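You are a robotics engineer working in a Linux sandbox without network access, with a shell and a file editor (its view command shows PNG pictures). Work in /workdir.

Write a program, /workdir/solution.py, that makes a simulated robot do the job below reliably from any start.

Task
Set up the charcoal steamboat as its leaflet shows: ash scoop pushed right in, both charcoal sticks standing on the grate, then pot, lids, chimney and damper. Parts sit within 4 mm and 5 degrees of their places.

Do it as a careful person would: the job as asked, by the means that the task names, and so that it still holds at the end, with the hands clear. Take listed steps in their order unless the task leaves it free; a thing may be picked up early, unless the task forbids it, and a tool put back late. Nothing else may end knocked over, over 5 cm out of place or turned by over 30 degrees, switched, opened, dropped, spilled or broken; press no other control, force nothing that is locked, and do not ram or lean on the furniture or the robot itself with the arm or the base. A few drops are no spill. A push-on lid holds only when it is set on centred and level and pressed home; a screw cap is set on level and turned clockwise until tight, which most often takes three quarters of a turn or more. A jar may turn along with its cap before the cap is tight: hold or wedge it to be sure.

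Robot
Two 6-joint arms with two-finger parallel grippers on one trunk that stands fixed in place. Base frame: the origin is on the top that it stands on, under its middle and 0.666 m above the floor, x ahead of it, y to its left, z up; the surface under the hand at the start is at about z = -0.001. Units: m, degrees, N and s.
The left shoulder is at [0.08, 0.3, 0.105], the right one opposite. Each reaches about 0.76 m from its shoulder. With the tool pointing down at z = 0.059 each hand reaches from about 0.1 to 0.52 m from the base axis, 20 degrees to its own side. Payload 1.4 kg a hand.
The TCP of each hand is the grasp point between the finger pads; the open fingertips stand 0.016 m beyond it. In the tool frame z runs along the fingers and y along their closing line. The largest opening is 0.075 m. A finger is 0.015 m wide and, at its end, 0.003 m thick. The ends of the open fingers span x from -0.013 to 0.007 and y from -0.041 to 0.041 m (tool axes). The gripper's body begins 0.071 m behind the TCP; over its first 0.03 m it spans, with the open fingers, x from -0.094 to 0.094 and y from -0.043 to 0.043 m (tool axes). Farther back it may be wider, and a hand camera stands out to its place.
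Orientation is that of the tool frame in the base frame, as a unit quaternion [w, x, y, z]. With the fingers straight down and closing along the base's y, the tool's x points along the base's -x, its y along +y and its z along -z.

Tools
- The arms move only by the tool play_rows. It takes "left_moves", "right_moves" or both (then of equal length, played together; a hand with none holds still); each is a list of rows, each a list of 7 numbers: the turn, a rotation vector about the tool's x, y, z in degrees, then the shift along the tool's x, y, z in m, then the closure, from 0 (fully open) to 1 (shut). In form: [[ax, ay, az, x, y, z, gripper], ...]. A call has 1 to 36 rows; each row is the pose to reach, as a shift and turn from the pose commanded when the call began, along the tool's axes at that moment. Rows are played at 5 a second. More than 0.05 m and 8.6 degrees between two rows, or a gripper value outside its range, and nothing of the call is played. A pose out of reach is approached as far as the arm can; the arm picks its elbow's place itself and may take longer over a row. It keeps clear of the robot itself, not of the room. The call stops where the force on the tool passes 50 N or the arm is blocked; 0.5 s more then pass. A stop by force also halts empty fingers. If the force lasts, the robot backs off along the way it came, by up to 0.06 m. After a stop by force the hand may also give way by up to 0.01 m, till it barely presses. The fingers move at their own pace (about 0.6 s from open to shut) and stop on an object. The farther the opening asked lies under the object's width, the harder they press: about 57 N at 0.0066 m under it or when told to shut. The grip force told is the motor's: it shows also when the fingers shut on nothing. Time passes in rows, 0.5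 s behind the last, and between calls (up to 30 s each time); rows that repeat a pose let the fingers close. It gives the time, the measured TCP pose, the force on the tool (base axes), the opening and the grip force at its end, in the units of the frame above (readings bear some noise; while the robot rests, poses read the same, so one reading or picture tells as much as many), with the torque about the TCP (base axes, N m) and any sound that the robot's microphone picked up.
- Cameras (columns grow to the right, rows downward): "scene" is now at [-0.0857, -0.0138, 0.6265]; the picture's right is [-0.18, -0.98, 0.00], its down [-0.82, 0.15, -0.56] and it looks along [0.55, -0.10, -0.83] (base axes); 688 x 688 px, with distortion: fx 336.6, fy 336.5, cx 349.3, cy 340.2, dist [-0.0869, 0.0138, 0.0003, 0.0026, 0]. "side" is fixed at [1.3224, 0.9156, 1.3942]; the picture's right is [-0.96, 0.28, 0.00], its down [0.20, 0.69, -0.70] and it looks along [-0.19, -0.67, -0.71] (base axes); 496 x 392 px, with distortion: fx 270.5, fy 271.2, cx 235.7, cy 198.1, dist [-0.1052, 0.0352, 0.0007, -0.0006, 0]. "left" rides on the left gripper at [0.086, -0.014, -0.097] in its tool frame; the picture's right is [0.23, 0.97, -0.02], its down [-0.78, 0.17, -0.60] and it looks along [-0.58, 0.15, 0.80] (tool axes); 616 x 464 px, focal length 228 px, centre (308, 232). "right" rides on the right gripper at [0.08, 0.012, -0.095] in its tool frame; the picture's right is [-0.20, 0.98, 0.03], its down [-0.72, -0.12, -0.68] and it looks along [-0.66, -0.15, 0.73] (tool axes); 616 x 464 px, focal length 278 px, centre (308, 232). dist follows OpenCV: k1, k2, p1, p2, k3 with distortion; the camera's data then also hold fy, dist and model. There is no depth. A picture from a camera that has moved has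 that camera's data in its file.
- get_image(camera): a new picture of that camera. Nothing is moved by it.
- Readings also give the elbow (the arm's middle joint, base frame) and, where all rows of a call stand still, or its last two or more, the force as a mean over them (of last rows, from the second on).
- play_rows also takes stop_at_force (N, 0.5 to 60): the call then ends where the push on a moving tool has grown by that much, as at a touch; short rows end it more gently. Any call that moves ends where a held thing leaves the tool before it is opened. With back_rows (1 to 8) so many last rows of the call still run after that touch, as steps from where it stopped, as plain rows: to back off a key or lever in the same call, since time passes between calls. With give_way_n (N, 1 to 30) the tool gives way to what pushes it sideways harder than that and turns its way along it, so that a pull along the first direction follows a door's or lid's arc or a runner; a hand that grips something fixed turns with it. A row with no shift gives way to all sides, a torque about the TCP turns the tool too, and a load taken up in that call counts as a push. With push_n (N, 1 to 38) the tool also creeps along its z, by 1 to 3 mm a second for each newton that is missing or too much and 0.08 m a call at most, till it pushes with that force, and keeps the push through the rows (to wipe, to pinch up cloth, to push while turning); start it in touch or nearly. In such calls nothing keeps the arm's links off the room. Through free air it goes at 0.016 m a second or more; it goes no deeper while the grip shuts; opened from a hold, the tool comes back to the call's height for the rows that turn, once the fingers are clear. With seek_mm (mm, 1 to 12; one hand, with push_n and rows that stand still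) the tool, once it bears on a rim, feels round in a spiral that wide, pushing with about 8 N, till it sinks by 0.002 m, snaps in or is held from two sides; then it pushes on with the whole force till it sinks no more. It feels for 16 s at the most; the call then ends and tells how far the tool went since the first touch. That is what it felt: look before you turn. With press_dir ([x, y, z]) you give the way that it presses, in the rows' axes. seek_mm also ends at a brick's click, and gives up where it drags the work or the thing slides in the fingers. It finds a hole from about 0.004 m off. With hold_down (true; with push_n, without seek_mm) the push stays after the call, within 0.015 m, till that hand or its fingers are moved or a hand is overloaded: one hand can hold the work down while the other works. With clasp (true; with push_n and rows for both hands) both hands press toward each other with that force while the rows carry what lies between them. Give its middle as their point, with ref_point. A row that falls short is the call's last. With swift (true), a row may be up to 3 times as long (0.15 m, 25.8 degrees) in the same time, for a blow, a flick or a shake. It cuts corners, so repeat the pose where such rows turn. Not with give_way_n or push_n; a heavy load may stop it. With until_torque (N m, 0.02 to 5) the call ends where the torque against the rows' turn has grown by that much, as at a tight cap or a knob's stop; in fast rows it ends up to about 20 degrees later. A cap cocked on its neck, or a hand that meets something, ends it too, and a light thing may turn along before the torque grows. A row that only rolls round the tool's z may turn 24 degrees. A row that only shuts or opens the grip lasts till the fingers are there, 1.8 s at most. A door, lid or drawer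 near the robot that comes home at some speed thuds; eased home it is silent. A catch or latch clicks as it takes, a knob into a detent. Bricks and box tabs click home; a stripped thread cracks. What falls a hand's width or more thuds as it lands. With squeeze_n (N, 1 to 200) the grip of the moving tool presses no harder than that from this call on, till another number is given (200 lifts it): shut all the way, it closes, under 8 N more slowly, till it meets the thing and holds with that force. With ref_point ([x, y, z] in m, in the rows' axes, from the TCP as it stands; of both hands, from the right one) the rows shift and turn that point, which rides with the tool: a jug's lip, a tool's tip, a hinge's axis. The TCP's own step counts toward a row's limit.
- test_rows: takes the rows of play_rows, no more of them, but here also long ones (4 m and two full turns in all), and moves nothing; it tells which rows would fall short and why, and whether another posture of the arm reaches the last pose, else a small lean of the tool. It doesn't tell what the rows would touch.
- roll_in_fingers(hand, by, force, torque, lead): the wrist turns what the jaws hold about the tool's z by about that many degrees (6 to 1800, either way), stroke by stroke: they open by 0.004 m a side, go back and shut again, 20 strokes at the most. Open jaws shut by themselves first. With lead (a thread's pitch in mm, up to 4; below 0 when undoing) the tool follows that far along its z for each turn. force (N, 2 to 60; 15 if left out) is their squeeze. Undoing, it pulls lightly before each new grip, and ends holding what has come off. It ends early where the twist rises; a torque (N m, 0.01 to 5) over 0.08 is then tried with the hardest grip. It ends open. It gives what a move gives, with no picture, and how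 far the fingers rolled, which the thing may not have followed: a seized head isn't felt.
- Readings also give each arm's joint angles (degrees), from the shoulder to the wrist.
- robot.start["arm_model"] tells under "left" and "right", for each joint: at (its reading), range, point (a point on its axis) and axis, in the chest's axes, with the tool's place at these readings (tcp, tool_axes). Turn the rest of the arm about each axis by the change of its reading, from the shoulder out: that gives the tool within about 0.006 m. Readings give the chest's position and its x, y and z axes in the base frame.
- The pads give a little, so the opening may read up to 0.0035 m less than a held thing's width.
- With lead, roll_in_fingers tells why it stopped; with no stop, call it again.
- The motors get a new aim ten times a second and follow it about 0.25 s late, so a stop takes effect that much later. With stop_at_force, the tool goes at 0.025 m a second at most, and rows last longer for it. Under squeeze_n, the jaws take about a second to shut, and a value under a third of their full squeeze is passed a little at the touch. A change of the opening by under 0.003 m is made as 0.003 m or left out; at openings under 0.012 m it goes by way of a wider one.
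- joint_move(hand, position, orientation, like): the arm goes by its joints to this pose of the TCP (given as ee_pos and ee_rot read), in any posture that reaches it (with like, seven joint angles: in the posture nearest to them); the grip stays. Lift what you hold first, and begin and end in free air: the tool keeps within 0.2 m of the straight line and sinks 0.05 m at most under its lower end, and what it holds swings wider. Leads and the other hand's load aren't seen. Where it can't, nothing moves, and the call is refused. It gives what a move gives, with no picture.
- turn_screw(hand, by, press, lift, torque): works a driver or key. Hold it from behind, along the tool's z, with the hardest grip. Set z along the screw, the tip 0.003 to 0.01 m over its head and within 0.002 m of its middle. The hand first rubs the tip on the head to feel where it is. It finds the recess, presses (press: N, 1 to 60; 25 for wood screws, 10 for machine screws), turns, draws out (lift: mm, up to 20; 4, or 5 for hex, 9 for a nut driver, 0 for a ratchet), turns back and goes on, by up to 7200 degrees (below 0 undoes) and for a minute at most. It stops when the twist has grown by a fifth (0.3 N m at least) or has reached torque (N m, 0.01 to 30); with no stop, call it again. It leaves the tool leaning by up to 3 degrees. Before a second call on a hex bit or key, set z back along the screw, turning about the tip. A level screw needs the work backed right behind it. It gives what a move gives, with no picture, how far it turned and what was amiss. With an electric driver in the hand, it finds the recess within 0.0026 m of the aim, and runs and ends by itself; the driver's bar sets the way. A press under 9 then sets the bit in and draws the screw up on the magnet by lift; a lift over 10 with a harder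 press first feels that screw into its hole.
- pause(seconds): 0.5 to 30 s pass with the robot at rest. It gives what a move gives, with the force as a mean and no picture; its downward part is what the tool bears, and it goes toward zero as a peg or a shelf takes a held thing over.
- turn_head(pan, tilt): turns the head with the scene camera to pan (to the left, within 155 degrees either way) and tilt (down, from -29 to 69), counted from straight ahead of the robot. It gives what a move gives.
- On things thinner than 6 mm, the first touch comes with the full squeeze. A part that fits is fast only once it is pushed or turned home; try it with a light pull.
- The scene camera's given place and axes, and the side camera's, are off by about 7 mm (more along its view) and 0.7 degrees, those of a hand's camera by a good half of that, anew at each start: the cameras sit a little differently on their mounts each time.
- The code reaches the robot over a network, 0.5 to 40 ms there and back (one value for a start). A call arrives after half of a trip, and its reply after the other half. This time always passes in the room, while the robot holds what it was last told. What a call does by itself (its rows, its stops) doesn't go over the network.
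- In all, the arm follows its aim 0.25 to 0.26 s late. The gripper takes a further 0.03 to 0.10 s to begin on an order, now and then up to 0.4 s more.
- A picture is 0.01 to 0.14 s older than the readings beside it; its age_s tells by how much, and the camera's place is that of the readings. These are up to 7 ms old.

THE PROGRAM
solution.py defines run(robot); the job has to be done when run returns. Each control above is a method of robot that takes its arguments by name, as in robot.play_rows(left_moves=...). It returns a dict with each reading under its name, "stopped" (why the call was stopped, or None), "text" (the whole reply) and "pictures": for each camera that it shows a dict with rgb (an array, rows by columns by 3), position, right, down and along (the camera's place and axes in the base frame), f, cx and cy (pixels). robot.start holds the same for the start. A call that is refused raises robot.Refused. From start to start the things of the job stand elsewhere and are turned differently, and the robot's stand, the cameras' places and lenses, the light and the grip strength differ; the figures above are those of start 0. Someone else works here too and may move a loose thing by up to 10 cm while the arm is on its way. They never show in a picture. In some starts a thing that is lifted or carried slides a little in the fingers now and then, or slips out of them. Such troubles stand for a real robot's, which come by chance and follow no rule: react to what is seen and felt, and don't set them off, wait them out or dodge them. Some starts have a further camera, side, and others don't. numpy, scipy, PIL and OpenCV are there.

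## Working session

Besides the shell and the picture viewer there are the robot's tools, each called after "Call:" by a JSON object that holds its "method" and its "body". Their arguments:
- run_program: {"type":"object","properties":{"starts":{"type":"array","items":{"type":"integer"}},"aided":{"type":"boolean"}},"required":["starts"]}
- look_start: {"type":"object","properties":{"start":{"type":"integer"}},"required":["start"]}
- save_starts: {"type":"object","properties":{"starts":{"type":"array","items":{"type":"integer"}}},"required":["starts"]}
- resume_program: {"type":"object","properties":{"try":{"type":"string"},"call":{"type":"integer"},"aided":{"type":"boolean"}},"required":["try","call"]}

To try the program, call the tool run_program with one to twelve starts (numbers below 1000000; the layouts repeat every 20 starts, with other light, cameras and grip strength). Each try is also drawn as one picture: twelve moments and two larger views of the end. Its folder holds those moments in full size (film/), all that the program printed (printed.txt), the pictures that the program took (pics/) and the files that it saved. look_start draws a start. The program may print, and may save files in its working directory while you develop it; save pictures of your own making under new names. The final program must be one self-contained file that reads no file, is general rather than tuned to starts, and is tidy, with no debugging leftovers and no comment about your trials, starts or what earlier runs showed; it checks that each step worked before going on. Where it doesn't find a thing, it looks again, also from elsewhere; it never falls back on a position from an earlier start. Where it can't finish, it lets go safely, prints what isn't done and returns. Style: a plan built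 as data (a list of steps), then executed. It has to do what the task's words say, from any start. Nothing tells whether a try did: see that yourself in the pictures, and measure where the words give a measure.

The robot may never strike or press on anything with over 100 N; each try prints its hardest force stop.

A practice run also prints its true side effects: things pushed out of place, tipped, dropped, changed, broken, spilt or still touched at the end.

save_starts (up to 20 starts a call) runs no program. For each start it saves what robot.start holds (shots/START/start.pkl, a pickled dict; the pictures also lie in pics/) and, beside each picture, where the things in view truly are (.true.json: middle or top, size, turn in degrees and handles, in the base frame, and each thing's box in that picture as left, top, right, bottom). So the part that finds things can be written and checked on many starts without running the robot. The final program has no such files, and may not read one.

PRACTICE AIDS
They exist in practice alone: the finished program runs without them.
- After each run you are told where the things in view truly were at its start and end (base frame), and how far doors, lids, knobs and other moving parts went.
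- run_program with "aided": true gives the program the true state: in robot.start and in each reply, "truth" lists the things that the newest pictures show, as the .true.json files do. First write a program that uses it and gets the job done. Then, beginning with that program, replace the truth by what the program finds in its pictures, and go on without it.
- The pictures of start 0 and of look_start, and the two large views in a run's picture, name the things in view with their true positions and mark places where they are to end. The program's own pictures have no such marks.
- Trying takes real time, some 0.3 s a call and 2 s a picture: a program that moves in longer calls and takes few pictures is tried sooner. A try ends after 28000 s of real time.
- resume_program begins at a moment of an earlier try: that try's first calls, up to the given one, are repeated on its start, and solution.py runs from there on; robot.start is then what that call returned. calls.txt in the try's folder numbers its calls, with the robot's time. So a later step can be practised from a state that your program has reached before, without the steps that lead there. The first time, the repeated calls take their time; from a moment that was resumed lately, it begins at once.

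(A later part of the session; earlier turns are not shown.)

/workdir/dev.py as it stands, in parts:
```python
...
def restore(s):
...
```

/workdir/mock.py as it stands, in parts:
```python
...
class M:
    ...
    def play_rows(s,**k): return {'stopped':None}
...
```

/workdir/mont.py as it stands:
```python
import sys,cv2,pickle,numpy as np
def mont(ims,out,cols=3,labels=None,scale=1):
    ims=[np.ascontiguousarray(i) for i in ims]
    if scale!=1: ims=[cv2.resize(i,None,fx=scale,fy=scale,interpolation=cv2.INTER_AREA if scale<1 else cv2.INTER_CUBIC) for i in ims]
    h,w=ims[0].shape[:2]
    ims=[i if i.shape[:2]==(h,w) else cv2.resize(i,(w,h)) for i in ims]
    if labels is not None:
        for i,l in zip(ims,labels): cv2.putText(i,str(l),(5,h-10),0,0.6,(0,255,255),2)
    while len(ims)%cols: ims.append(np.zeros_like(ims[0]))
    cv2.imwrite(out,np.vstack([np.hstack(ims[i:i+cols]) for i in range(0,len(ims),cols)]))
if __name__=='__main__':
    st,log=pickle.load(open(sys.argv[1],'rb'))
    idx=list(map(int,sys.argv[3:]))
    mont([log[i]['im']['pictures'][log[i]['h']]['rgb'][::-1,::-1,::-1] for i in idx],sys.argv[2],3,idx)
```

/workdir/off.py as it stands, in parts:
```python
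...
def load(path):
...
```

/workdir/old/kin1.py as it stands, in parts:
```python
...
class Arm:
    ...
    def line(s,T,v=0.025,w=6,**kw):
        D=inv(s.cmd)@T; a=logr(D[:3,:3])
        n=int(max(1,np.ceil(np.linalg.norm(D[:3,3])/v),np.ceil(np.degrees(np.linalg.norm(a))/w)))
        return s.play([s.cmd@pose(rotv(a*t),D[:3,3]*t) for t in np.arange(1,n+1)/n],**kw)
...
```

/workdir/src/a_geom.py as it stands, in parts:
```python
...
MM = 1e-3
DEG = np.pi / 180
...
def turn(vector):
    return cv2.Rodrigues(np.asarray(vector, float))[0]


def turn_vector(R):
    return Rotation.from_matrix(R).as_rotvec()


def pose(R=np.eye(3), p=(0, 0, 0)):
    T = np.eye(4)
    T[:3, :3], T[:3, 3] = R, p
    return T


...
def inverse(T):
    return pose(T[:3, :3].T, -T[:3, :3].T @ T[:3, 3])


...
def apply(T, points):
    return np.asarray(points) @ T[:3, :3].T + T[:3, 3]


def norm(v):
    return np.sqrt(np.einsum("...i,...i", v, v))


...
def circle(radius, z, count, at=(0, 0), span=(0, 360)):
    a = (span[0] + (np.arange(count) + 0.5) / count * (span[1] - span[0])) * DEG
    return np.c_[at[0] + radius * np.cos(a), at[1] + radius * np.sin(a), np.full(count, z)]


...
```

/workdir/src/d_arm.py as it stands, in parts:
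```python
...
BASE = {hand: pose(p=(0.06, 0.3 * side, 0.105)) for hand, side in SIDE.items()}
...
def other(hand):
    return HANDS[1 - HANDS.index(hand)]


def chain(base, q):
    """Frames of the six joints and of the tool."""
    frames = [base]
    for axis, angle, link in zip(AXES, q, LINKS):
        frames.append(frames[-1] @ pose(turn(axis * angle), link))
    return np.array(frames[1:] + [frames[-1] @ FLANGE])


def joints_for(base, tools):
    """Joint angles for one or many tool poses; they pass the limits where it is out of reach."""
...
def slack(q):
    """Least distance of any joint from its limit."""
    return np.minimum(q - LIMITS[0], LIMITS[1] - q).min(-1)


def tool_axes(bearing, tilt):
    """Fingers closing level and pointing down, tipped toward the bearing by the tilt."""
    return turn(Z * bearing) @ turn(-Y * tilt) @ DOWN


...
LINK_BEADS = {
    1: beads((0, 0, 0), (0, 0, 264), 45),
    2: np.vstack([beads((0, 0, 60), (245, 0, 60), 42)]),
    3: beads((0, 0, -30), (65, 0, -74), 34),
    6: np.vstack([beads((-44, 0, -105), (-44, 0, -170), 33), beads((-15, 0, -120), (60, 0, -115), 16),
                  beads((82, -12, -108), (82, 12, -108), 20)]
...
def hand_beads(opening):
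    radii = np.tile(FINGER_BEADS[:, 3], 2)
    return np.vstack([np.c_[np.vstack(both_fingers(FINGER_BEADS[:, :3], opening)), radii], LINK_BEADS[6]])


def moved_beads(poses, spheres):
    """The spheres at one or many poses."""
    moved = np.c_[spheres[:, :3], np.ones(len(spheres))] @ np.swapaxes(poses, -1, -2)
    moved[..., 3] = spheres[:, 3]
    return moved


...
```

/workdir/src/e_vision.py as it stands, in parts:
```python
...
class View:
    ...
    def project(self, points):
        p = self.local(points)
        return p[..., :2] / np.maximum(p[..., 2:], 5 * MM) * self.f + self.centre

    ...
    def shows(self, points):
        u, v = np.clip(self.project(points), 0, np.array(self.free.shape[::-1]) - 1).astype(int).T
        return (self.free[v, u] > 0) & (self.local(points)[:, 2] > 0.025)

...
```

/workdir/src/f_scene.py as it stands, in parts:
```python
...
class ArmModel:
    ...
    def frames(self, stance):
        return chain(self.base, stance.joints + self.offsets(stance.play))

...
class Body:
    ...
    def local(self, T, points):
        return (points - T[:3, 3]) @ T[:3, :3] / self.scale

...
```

View /workdir/v/a.png

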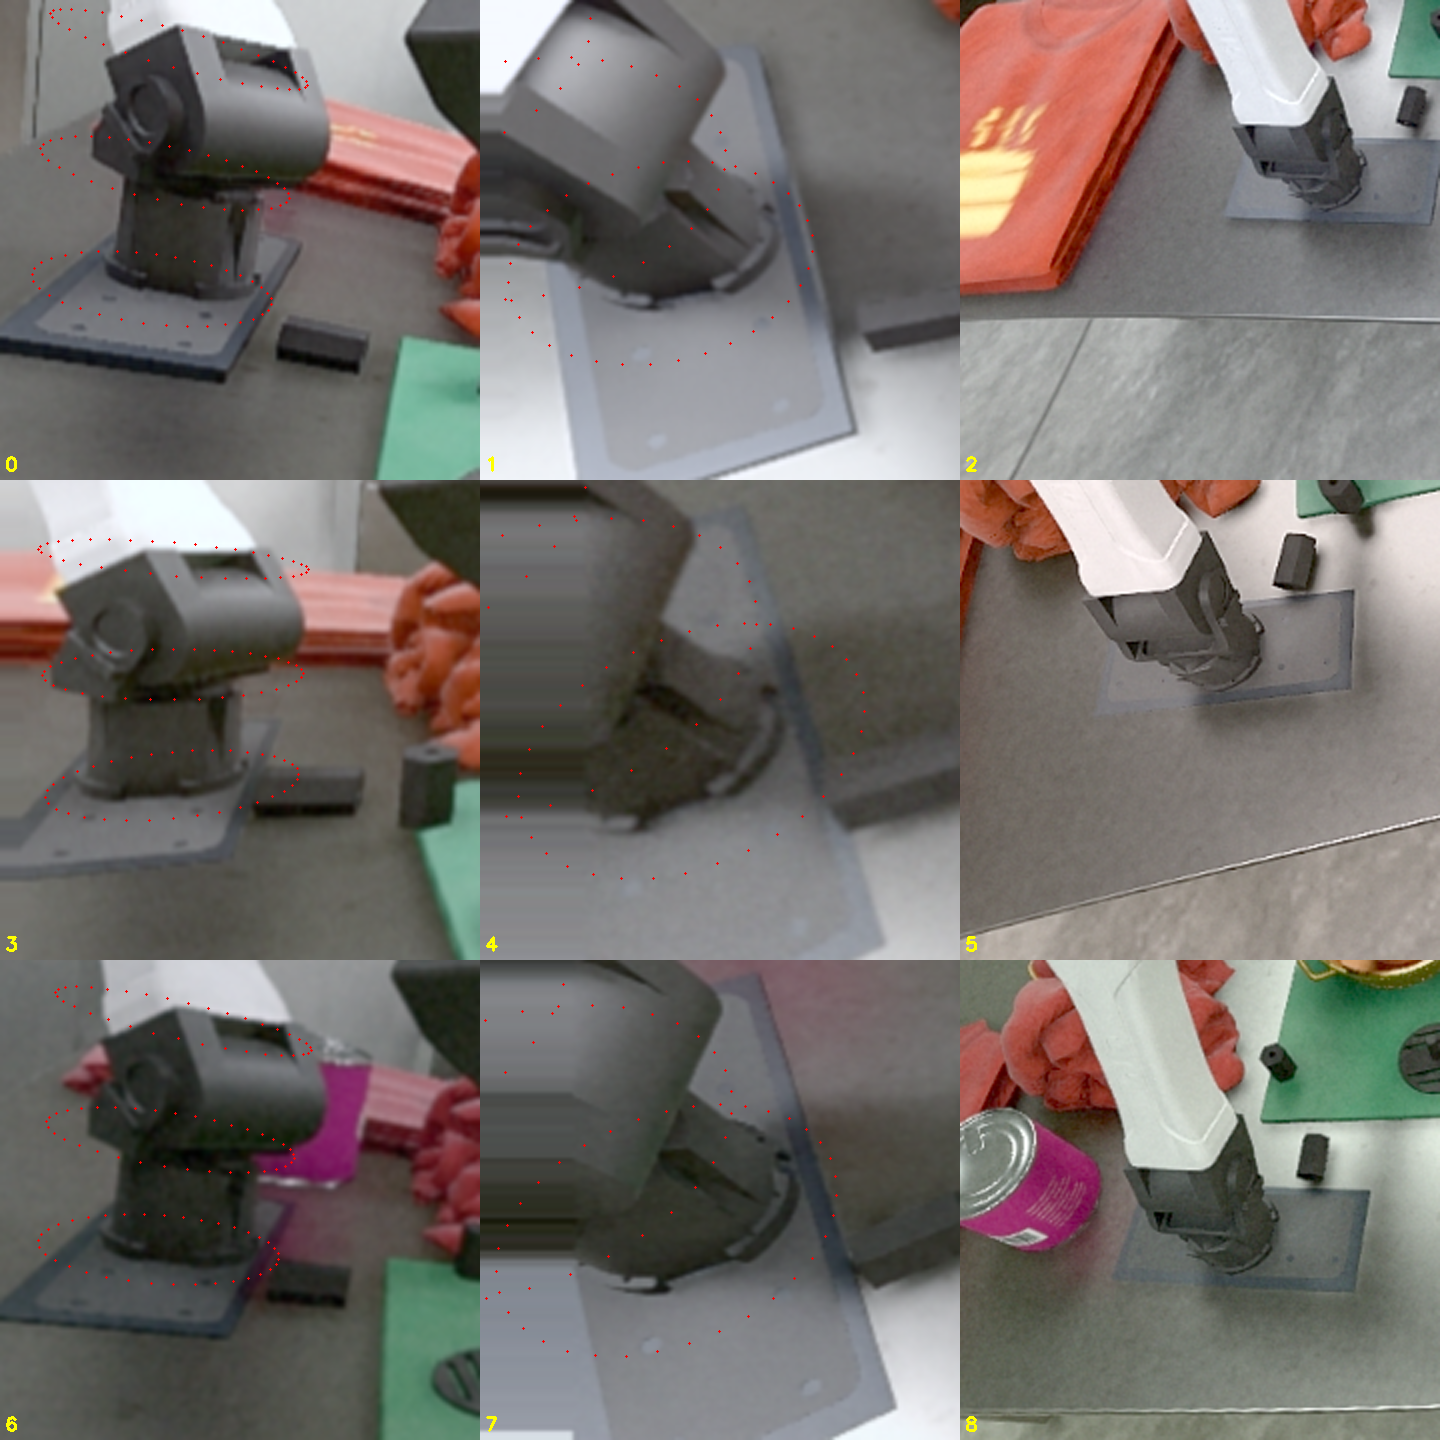

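```bash
cd /workdir && cat > old/e5.py <<'EOF'
import pickle
def readpose(r,h):
    q=list(r[h+'_ee_rot']); return pose(Rotation.from_quat(q[1:]+q[:1]).as_matrix(),r[h+'_ee_pos'])
def run(robot):
    r=robot.play_rows(left_moves=[[0,0,0,0,0,-.02,.5]]*4,right_moves=[[0,0,0,0,0,-.02,.27]]*4); out=[]; rng=np.random.default_rng(0)
    while len(out)<500:
        h='left' if len(out)<400 else 'right'
        p=np.array([rng.uniform(.11,.17),rng.uniform(.19,.28),rng.uniform(.03,.07)])
        b,t,l=(rng.uniform(-130,60),rng.uniform(-35,5),rng.uniform(-15,15)) if h=='left' else (rng.uniform(50,130),rng.uniform(25,60),0)
        T=pose(tool_axes(b*DEG,t*DEG)@turn(X*l*DEG),p); q=joints_for(BASE[h],T)
        if slack(q)<-3*DEG: continue
        T0=readpose(r,h); q0=joints_for(BASE[h],T0)
        D=[inverse(T0)@chain(BASE[h],q0+(q-q0)*k)[6] for k in (.4,.8,1)]
        try: a=robot.test_rows(**{h+'_moves':[np.r_[turn_vector(d[:3,:3])/DEG,d[:3,3],.5 if h=='left' else .27].tolist() for d in D]}); a.pop('pictures',0)
        except robot.Refused as e: a={'text':'REF '+str(e)}
        out.append((h,p,b,t,l,q,a))
    pickle.dump((r,out),open('log.pkl','wb'))
EOF
cat src/a_geom.py src/b_solids.py src/d_arm.py old/e5.py > solution.py
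```

```text
(no output)
```

Call:
{"method": "run_program", "body": {"starts": [38], "aided": true}}

```text
start 38: the program ran to its end; ended at 16 s after 501 calls; force stops 0; side effects: none; picture: runs/008_start38/film.png
truly, at the start (base frame, m): ash scoop middle [0.268, -0.132, 0.02], turned 90.0 degrees; fire grate middle [0.232, 0.142, 0.029], turned 103.0 degrees; charcoal stick middle [0.127, 0.246, 0.01], turned 92.0 degrees; charcoal stick middle [0.215, 0.296, 0.027], turned 24.0 degrees; steamboat pot middle [0.384, 0.204, 0.056], turned -47.0 degrees; half lid middle [0.421, -0.225, 0.02], turned 108.0 degrees; half lid middle [0.296, -0.249, 0.02], turned 93.0 degrees; chimney middle [0.427, -0.084, 0.04], turned -166.0 degrees; damper middle [0.431, 0.02, 0.024], turned -167.0 degrees; staff t-shirt middle [0.259, 0.48, 0.036], its own corners (two of the hem, then the upper outer ends) [[0.172, 0.466, 0.002], [0.268, 0.498, 0.0], [0.192, 0.356, 0.009], [0.192, 0.531, -0.001]], the middle of its top edge [0.363, 0.456, 0.002], 12% lying open; steamboat board middle [0.333, -0.008, 0.003], turned -87.0 degrees; steamboat stand middle [0.284, -0.011, 0.041], turned -87.0 degrees; steamboat leaflet middle [0.585, 0.006, 0.111], turned -87.0 degrees; food tin middle [0.081, 0.494, 0.051], turned 132.0 degrees
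truly, at the end (base frame, m): ash scoop middle [0.268, -0.132, 0.02], turned 90.0 degrees; fire grate middle [0.232, 0.142, 0.029], turned 103.0 degrees; charcoal stick middle [0.127, 0.246, 0.01], turned 92.0 degrees; charcoal stick middle [0.215, 0.296, 0.027], turned 24.0 degrees; steamboat pot middle [0.384, 0.204, 0.056], turned -47.0 degrees; half lid middle [0.421, -0.225, 0.02], turned 108.0 degrees; half lid middle [0.296, -0.249, 0.02], turned 93.0 degrees; chimney middle [0.427, -0.084, 0.04], turned -166.0 degrees; damper middle [0.431, 0.02, 0.024], turned -167.0 degrees; staff t-shirt middle [0.259, 0.48, 0.036], its own corners (two of the hem, then the upper outer ends) [[0.172, 0.466, 0.002], [0.268, 0.498, 0.0], [0.192, 0.356, 0.009], [0.192, 0.531, -0.001]], the middle of its top edge [0.363, 0.456, 0.002], 12% lying open; steamboat board middle [0.333, -0.008, 0.003], turned -87.0 degrees; steamboat stand middle [0.284, -0.011, 0.041], turned -87.0 degrees; steamboat leaflet middle [0.585, 0.006, 0.111], turned -87.0 degrees; food tin middle [0.081, 0.494, 0.051], turned 132.0 degrees
```

```bash
cd /workdir && cat > t11.py <<'EOF'
from dev import *
import re
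r,out=pickle.load(open('runs/008_start38/log.pkl','rb'))
c=collections.Counter(re.sub(r'-?\d+\.?\d*','#',o[-1]['text'])[:330] for o in out)
for k,n in c.most_common(12): print(n,repr(k))
for o in out[:3]: print(o)
EOF
python t11.py
```

```text
234 'every row is in reach'
109 "left hand would fall short: row # (row #: the arm would meet the robot's body; short by # m and # degrees; no clear posture reaches the last pose from here; it does with the tool turned by [#, #, #] degrees about the base axes)"
88 "left hand would fall short: row # (row #: the arm would meet the robot's body; short by # m and # degrees; no clear posture reaches the last pose from here)"
28 'right hand would fall short: row # (row #: the arm would meet the other arm; short by # m and # degrees; no clear posture reaches the last pose from here; it does with the tool turned by [#, #, #] degrees about the base axes)'
18 "right hand would fall short: row # (row #: the arm would meet the robot's body; short by # m and # degrees; no clear posture reaches the last pose from here)"
16 'right hand would fall short: row # (row #: the arm would meet the other arm; short by # m and # degrees; no clear posture reaches the last pose from here)'
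6 "right hand would fall short: row # (row #: the arm would meet the robot's body; short by # m and # degrees; no clear posture reaches the last pose from here; it does with the tool turned by [#, #, #] degrees about the base axes)"
1 "left hand would fall short: row #, # (row #: the arm would meet the robot's body; short by # m and # degrees; no clear posture reaches the last pose from here)"
('left', array([0.15, 0.21, 0.03]), -126.85974924957947, -2.469190431989105, 12.382667318331652, array([-1.04, -0.25,  0.89, -0.42, -0.04, -1.17]), {'stopped': None, 'text': 'every row is in reach', 'every row is in reach': '', 'truth': [{'name': 'ash scoop', 'centre': [0.268, -0.132, 0.02], 'size': [0.035, 0.111, 0.024], 'yaw': 90.0, 'tilt': 0, 'foot_top_z': [0.008, 0.032]}, {'name': 'fire grate', 'centre': [0.232, 0.142, 0.029], 'size': [0.078, 0.078, 0.041], 'yaw': 103.0, 'tilt': 0, 'foot_top_z': [0.008, 0.049]}, {'name': 'charcoal stick', 'centre': [0.127, 0.246, 0.01], 'size': [0.023, 0.026, 0.037], 'yaw': 92.0, 'tilt': 90, 'foot_top_z': [-0.007, 0.027]}, {'name': 'charcoal stick', 'centre': [0.215, 0.296, 0.027], 'size': [0.023, 0.026, 0.037], 'yaw': 24.0, 'tilt': 0, 'foot_top_z': [0.008, 0.046]}, {'name': 'steamboat pot', 'centre': [0.384, 0.204, 0.056], 'size': [0.228, 0.188, 0.096], 'yaw': -47.0, 'tilt': 0, 'foot_top_z': [0.008, 0.104]}, {'name': 'half lid', 'centre': [0.421, -0.225, 0.02], 'size': [0.177, 0.088, 0.023], 'yaw': 108.0, 'tilt': 0, 'foot_top_z': [0.008, 0.031]}, {'name': 'half lid', 'centre': [0.296, -0.249, 0.02], 'size': [0.177, 0.088, 0.023], 'yaw': 93.0, 'tilt': 0, 'foot_top_z': [0.008, 0.031]}, {'name': 'chimney', 'centre': [0.427, -0.084, 0.04], 'size': [0.049, 0.049, 0.064], 'yaw': -166.0, 'tilt': 0, 'foot_top_z': [0.008, 0.072]}, {'name': 'damper', 'centre':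 [0.431, 0.02, 0.024], 'size': [0.044, 0.044, 0.031], 'yaw': -167.0, 'tilt': 0, 'foot_top_z': [0.008, 0.039]}, {'name': 'staff t-shirt', 'centre': [0.259, 0.48, 0.036], 'corners': [[0.342, 0.39, 0.0], [0.314, 0.555, 0.046], [0.171, 0.541, 0.0], [0.208, 0.34, 0.005]], 'top_z': 0.123, 'own_corners': [[0.172, 0.466, 0.002], [0.268, 0.498, 0.0], [0.192, 0.356, 0.009], [0.192, 0.531, -0.001]], 'lies_open': 0.12, 'neck': [0.363, 0.456, 0.002]}, {'name': 'steamboat board', 'centre': [0.333, -0.008, 0.003], 'size': [0.652, 0.307, 0.01], 'yaw': -87.0, 'tilt': 0, 'foot_top_z': [-0.002, 0.008]}, {'name': 'steamboat stand', 'centre': [0.284, -0.011, 0.041], 'size': [0.154, 0.154, 0.065], 'yaw': -87.0, 'tilt': 0, 'foot_top_z': [0.008, 0.073]}, {'name': 'steamboat leaflet', 'centre': [0.585, 0.006, 0.111], 'size': [0.372, 0.171, 0.226], 'yaw': -87.0, 'tilt': 0, 'foot_top_z': [-0.002, 0.224]}, {'name': 'food tin', 'centre': [0.081, 0.494, 0.051], 'size': [0.092, 0.092, 0.106], 'yaw': 132.0, 'tilt': 0, 'foot_top_z': [-0.002, 0.104]}]})
('left', array([0.15, 0.26, 0.05]), 47.663760519675975, -2.365857835138712, -14.917844994895557, array([-0.23, -0.34,  0.87, -0.28,  0.09,  1.07]), {'stopped': None, 'text': 'every row is in reach', 'every row is in reach': '', 'truth': [{'name': 'ash scoop', 'centre': [0.268, -0.132, 0.02], 'size': [0.035, 0.111, 0.024], 'yaw': 90.0, 'tilt': 0, 'foot_top_z': [0.008, 0.032]}, {'name': 'fire grate', 'centre': [0.232, 0.142, 0.029], 'size': [0.078, 0.078, 0.041], 'yaw': 103.0, 'tilt': 0, 'foot_top_z': [0.008, 0.049]}, {'name': 'charcoal stick', 'centre': [0.127, 0.246, 0.01], 'size': [0.023, 0.026, 0.037], 'yaw': 92.0, 'tilt': 90, 'foot_top_z': [-0.007, 0.027]}, {'name': 'charcoal stick', 'centre': [0.215, 0.296, 0.027], 'size': [0.023, 0.026, 0.037], 'yaw':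 24.0, 'tilt': 0, 'foot_top_z': [0.008, 0.046]}, {'name': 'steamboat pot', 'centre': [0.384, 0.204, 0.056], 'size': [0.228, 0.188, 0.096], 'yaw': -47.0, 'tilt': 0, 'foot_top_z': [0.008, 0.104]}, {'name': 'half lid', 'centre': [0.421, -0.225, 0.02], 'size': [0.177, 0.088, 0.023], 'yaw': 108.0, 'tilt': 0, 'foot_top_z': [0.008, 0.031]}, {'name': 'half lid', 'centre': [0.296, -0.249, 0.02], 'size': [0.177, 0.088, 0.023], 'yaw': 93.0, 'tilt': 0, 'foot_top_z': [0.008, 0.031]}, {'name': 'chimney', 'centre': [0.427, -0.084, 0.04], 'size': [0.049, 0.049, 0.064], 'yaw': -166.0, 'tilt': 0, 'foot_top_z': [0.008, 0.072]}, {'name': 'damper', 'centre': [0.431, 0.02, 0.024], 'size': [0.044, 0.044, 0.031], 'yaw': -167.0, 'tilt': 0, 'foot_top_z': [0.008, 0.039]}, {'name': 'staff t-shirt', 'centre': [0.259, 0.48, 0.036], 'corners': [[0.342, 0.39, 0.0], [0.314, 0.555, 0.046], [0.171, 0.541, 0.0], [0.208, 0.34, 0.005]], 'top_z': 0.123, 'own_corners': [[0.172, 0.466, 0.002], [0.268, 0.498, 0.0], [0.192, 0.356, 0.009], [0.192, 0.531, -0.001]], 'lies_open': 0.12, 'neck': [0.363, 0.456, 0.002]}, {'name': 'steamboat board', 'centre': [0.333, -0.008, 0.003], 'size': [0.652, 0.307, 0.01], 'yaw': -87.0, 'tilt': 0, 'foot_top_z': [-0.002, 0.008]}, {'name': 'steamboat stand', 'centre': [0.284, -0.011, 0.041], 'size': [0.154, 0.154, 0.065], 'yaw': -87.0, 'tilt': 0, 'foot_top_z': [0.008, 0.073]}, {'name': 'steamboat leaflet', 'centre': [0.585, 0.006, 0.111], 'size': [0.372, 0.171, 0.226], 'yaw': -87.0, 'tilt': 0, 'foot_top_z': [-0.002, 0.224]}, {'name': 'food tin', 'centre': [0.081, 0.494, 0.051], 'size': [0.092, 0.092, 0.106], 'yaw': 132.0, 'tilt': 0, 'foot_top_z': [-0.002, 0.104]}]})
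('left', array([0.16, 0.19, 0.06]), -96.62543208551378, -0.4728431060045395, 1.2438366074727512, array([-0.99, -0.32,  0.78, -0.45, -0.01, -0.7 ]), {'stopped': None, 'text': 'every row is in reach', 'every row is in reach': '', 'truth': [{'name': 'ash scoop', 'centre': [0.268, -0.132, 0.02], 'size': [0.035, 0.111, 0.024], 'yaw': 90.0, 'tilt': 0, 'foot_top_z': [0.008, 0.032]}, {'name': 'fire grate', 'centre': [0.232, 0.142, 0.029], 'size': [0.078, 0.078, 0.041], 'yaw': 103.0, 'tilt': 0, 'foot_top_z': [0.008, 0.049]}, {'name': 'charcoal stick', 'centre': [0.127, 0.246, 0.01], 'size': [0.023, 0.026, 0.037], 'yaw': 92.0, 'tilt': 90, 'foot_top_z': [-0.007, 0.027]}, {'name': 'charcoal stick', 'centre': [0.215, 0.296, 0.027], 'size': [0.023, 0.026, 0.037], 'yaw': 24.0, 'tilt': 0, 'foot_top_z': [0.008, 0.046]}, {'name': 'steamboat pot', 'centre': [0.384, 0.204, 0.056], 'size': [0.228, 0.188, 0.096], 'yaw': -47.0, 'tilt': 0, 'foot_top_z': [0.008, 0.104]}, {'name': 'half lid', 'centre': [0.421, -0.225, 0.02], 'size': [0.177, 0.088, 0.023], 'yaw': 108.0, 'tilt': 0, 'foot_top_z': [0.008, 0.031]}, {'name': 'half lid', 'centre': [0.296, -0.249, 0.02], 'size': [0.177, 0.088, 0.023], 'yaw': 93.0, 'tilt': 0, 'foot_top_z': [0.008, 0.031]}, {'name': 'chimney', 'centre': [0.427, -0.084, 0.04], 'size': [0.049, 0.049, 0.064], 'yaw': -166.0, 'tilt': 0, 'foot_top_z': [0.008, 0.072]}, {'name': 'damper', 'centre': [0.431, 0.02, 0.024], 'size': [0.044, 0.044, 0.031], 'yaw': -167.0, 'tilt': 0, 'foot_top_z': [0.008, 0.039]}, {'name': 'staff t-shirt', 'centre': [0.259, 0.48, 0.036], 'corners': [[0.342, 0.39, 0.0], [0.314, 0.555, 0.046], [0.171, 0.541, 0.0], [0.208, 0.34, 0.005]], 'top_z': 0.123, 'own_corners': [[0.172, 0.466, 0.002], [0.268, 0.498, 0.0], [0.192, 0.356, 0.009], [0.192, 0.531, -0.001]],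 'lies_open': 0.12, 'neck': [0.363, 0.456, 0.002]}, {'name': 'steamboat board', 'centre': [0.333, -0.008, 0.003], 'size': [0.652, 0.307, 0.01], 'yaw': -87.0, 'tilt': 0, 'foot_top_z': [-0.002, 0.008]}, {'name': 'steamboat stand', 'centre': [0.284, -0.011, 0.041], 'size': [0.154, 0.154, 0.065], 'yaw': -87.0, 'tilt': 0, 'foot_top_z': [0.008, 0.073]}, {'name': 'steamboat leaflet', 'centre': [0.585, 0.006, 0.111], 'size': [0.372, 0.171, 0.226], 'yaw': -87.0, 'tilt': 0, 'foot_top_z': [-0.002, 0.224]}, {'name': 'food tin', 'centre': [0.081, 0.494, 0.051], 'size': [0.092, 0.092, 0.106], 'yaw': 132.0, 'tilt': 0, 'foot_top_z': [-0.002, 0.104]}]})
```

```bash
cd /workdir && cat > t11.py <<'EOF'
from dev import *
from scipy.optimize import minimize
r,out=pickle.load(open('runs/008_start38/log.pkl','rb'))
L=[o for o in out if o[0]=='left']; ok=np.array([o[-1]['text'].startswith('every') for o in L]); F=[chain(BASE['left'],o[5]) for o in L]
def cyl(p,r,h): d=np.c_[norm(p[:,:2])-r,abs(p[:,2])-h]; return norm(np.maximum(d,0))+np.minimum(d.max(1),0)
def gaps(f,S):
    s=moved_beads(f[6],S); p=apply(inverse(f[0]),s[:,:3]); u=apply(inverse(f[1]),s[:,:3])
    col=cyl(p+[0,0,.07],.037,.035); drum=cyl((p-[.02,0,0])[:,[0,2,1]],.034,.035); d=np.abs(u-[0,0,.13])-[.03,.035,.13]; up=norm(np.maximum(d,0))+np.minimum(d.max(1),0)
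    return (np.min([col,drum,up],0)-s[:,3]).min()*1000
H=hand_beads(.0375); cam=H[H[:,0]>.03]; rest=H[H[:,0]<=.03]
g=np.array([[gaps(f,cam),gaps(f,rest)] for f in F])
im=np.full((700,1400,3),255,np.uint8)
for k in range(-40,100,10):
    cv2.line(im,(200+5*k,0),(200+5*k,700),(0,0,0) if k==0 else (220,220,220)); cv2.line(im,(0,500-5*k),(700,500-5*k),(0,0,0) if k==0 else (220,220,220))
for (a,b),o,l in zip(g,ok,L):
    c=(0,160,0) if o else (0,0,255)
    cv2.putText(im,f'{l[2]/10:.0f}',(int(200+5*a),int(500-5*b)),0,.35,c)
    if abs(l[2])<25: cv2.putText(im,f'{l[3]:.0f}',(int(750+(.28-l[1][1])*6000),int(380-(l[1][0]-.11)*6000)),0,.45,c)
for l in out[400:]:
    t=l[-1]['text']; cv2.putText(im,f'{l[2]:.0f}/{l[3]:.0f}',(int(750+(.28-l[1][1])*6000),int(690-(l[1][0]-.11)*4500)),0,.35,(0,160,0) if t.startswith('every') else (255,0,0) if 'other' in t else (0,0,255))
cv2.imwrite('v/a.png',im)
EOF
python t11.py
```

```text
(no output)
```

View /workdir/v/a.png

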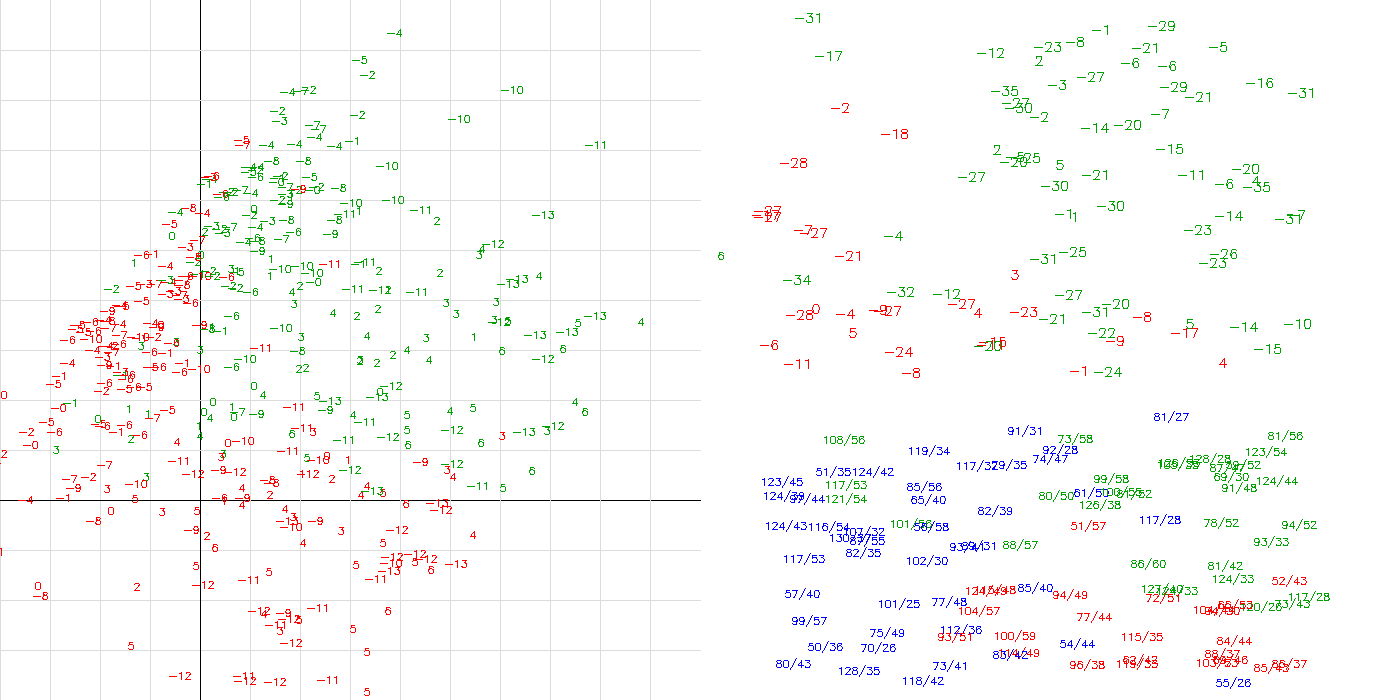

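```bash
cd /workdir && cat > t11.py <<'EOF'
from dev import *
from scipy.optimize import minimize
r,out=pickle.load(open('runs/008_start38/log.pkl','rb'))
L=[o for o in out if o[0]=='left']; ok=np.array([o[-1]['text'].startswith('every') for o in L]); 
sc,_=restore(38); print(sc.arms['left'].mount[:3,3]*1000,sc.arms['right'].mount[:3,3]*1000,sc.belief.x[sc.arms['left'].zeros]/DEG)
def cyl(p,r,h): d=np.stack([norm(p[...,:2])-r,abs(p[...,2])-h],-1); return norm(np.maximum(d,0))+np.minimum(d.max(-1),0)
def box(p,h): d=np.abs(p)-h; return norm(np.maximum(d,0))+np.minimum(d.max(-1),0)
for off in (0,sc.belief.x[sc.arms['left'].zeros]):
    F=[chain(BASE['left'],o[5]+off) for o in L]
    A=np.array([inverse(f[0])@f[6] for f in F]);B=np.array([inverse(f[1])@f[6] for f in F]);C=np.array([f[6] for f in F])
    def gaps(S):
        p=moved_beads(A,S)[...,:3]; u=moved_beads(B,S)[...,:3]; w=moved_beads(C,S)[...,:3]
        return (np.array([cyl(p+[0,0,.07],.037,.035),cyl((p-[.02,0,0])[...,[0,2,1]],.034,.035),box(u-[0,0,.13],[.03,.035,.13]),box(w-[.06,.3,0],[.046,.11,.01])])-S[:,3]).min(-1)*1000
    H=hand_beads(.0375); g1=gaps(H[H[:,0]<=.03])
    def m(x): return (np.minimum(g1,gaps(np.array([[x[0],x[1]+k*x[3],x[2],x[4]] for k in (-1,0,1)])*MM))-x[5:9,None]).min(0)
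    x0=np.array([85,-14,-105,5,20,12,12,12,12.])
    f=lambda x:np.logaddexp(0,-m(x)*(2*ok-1)/1.5).sum()+((x-x0)**2).sum()/200
    R=minimize(f,x0,method='Powell'); print(R.x,R.fun,((m(R.x)>0)!=ok).sum(),np.sort(m(R.x)[(m(R.x)>0)!=ok]).round())
EOF
python t11.py
```

```text
[ 82.41 -12.62 -98.51] [  86.98   19.71 -102.31] [-0.12 -0.02 -0.44 -0.91  1.66  0.46]
[  81.41  -17.55 -101.06   -0.      7.24   11.29    5.16   12.95    4.42] 110.91262323976049 33 [-6. -6. -5. -5. -4. -4. -4. -3. -3. -3. -3. -2. -1. -0. -0.  0.  1.  1.  1.  2.  2.  2.  2.  3.  3.  4.  4.  6.  7.  9.  9. 14. 17.]
[  86.68  -20.38 -106.06    0.63    9.94   14.73   10.9     9.82    7.89] 110.10928670963895 37 [-8. -5. -5. -4. -4. -4. -2. -2. -2. -2. -2. -2. -1. -1. -0. -0. -0. -0.  0.  1.  1.  1.  1.  1.  1.  1.  3.  3.  4.  4.  5.  7.  9. 10. 10. 13. 16.]
```

```bash
cd /workdir && cat > t11.py <<'EOF'
from dev import *
ims=[]
for s in (24,29):
    sc,views=restore(s); c=[]
    for v in views:
        o=other(v.hand); f=sc.arms[o].frames(v.stances[o]); p=apply(f[6],[0,0,-.08])
        if v.shows(apply(f[6],[[.08,0,-.1],[0,0,0],[-.05,0,-.1]])).all(): c.append((v.local(p)[2],v,f,p))
    for d,v,f,p in sorted(c,key=lambda c:c[0])[:3]:
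        im=np.uint8(np.clip(v.image[:,:,::-1]/255,0,1)**.6*255); u=v.project(p); n=int(.3*v.f/d); z=480/n
        im=cv2.resize(cv2.getRectSubPix(im,(n,n),tuple(u)),(480,480),interpolation=cv2.INTER_CUBIC)
        for b in moved_beads(f[6],LINK_BEADS[6][:11]):
            cv2.circle(im,tuple(((v.project(b[:3])-u+n/2)*z).astype(int)),int(z*v.f*b[3]/v.local(b[:3])[2]),(0,0,255),1)
        ims.append(im[::-1,::-1].copy())
mont(ims,'v/a.png',3,range(len(ims)),1)
EOF
python t11.py
```

```text
Traceback (most recent call last):
  File "/workdir/t11.py", line 14, in <module>
    mont(ims,'v/a.png',3,range(len(ims)),1)
    ~~~~^^^^^^^^^^^^^^^^^^^^^^^^^^^^^^^^^^^
  File "/workdir/mont.py", line 5, in mont
    h,w=ims[0].shape[:2]
        ~~~^^^
IndexError: list index out of range
```

View /workdir/v/a.png

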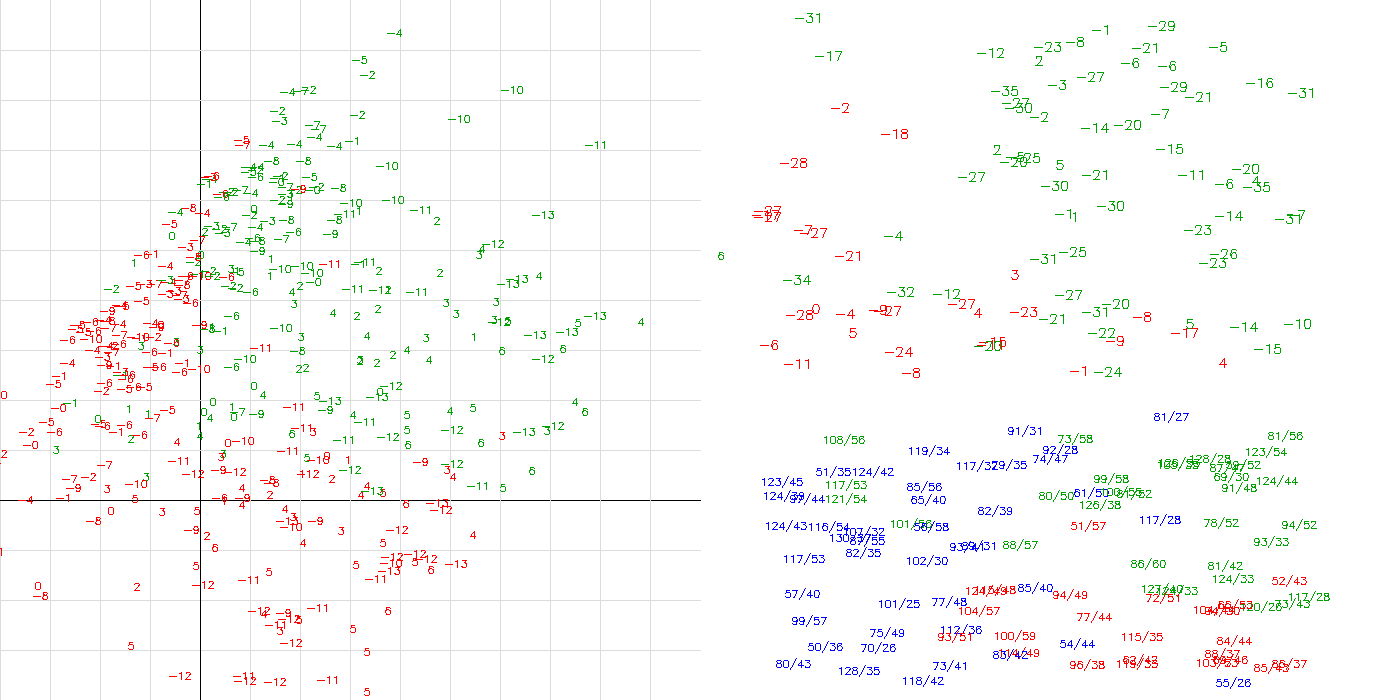

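```bash
cd /workdir && sed -i 's/if v.shows(apply(f\[6\],\[\[.08,0,-.1\],\[0,0,0\],\[-.05,0,-.1\]\])).all()/if (np.abs(v.project(apply(f[6],[[.08,0,-.1],[0,0,0],[-.05,0,-.1]]))-v.centre)<v.centre).all() and abs(v.project(p)[0]-308)>60/' t11.py && python t11.py
```

```text
(no output)
```

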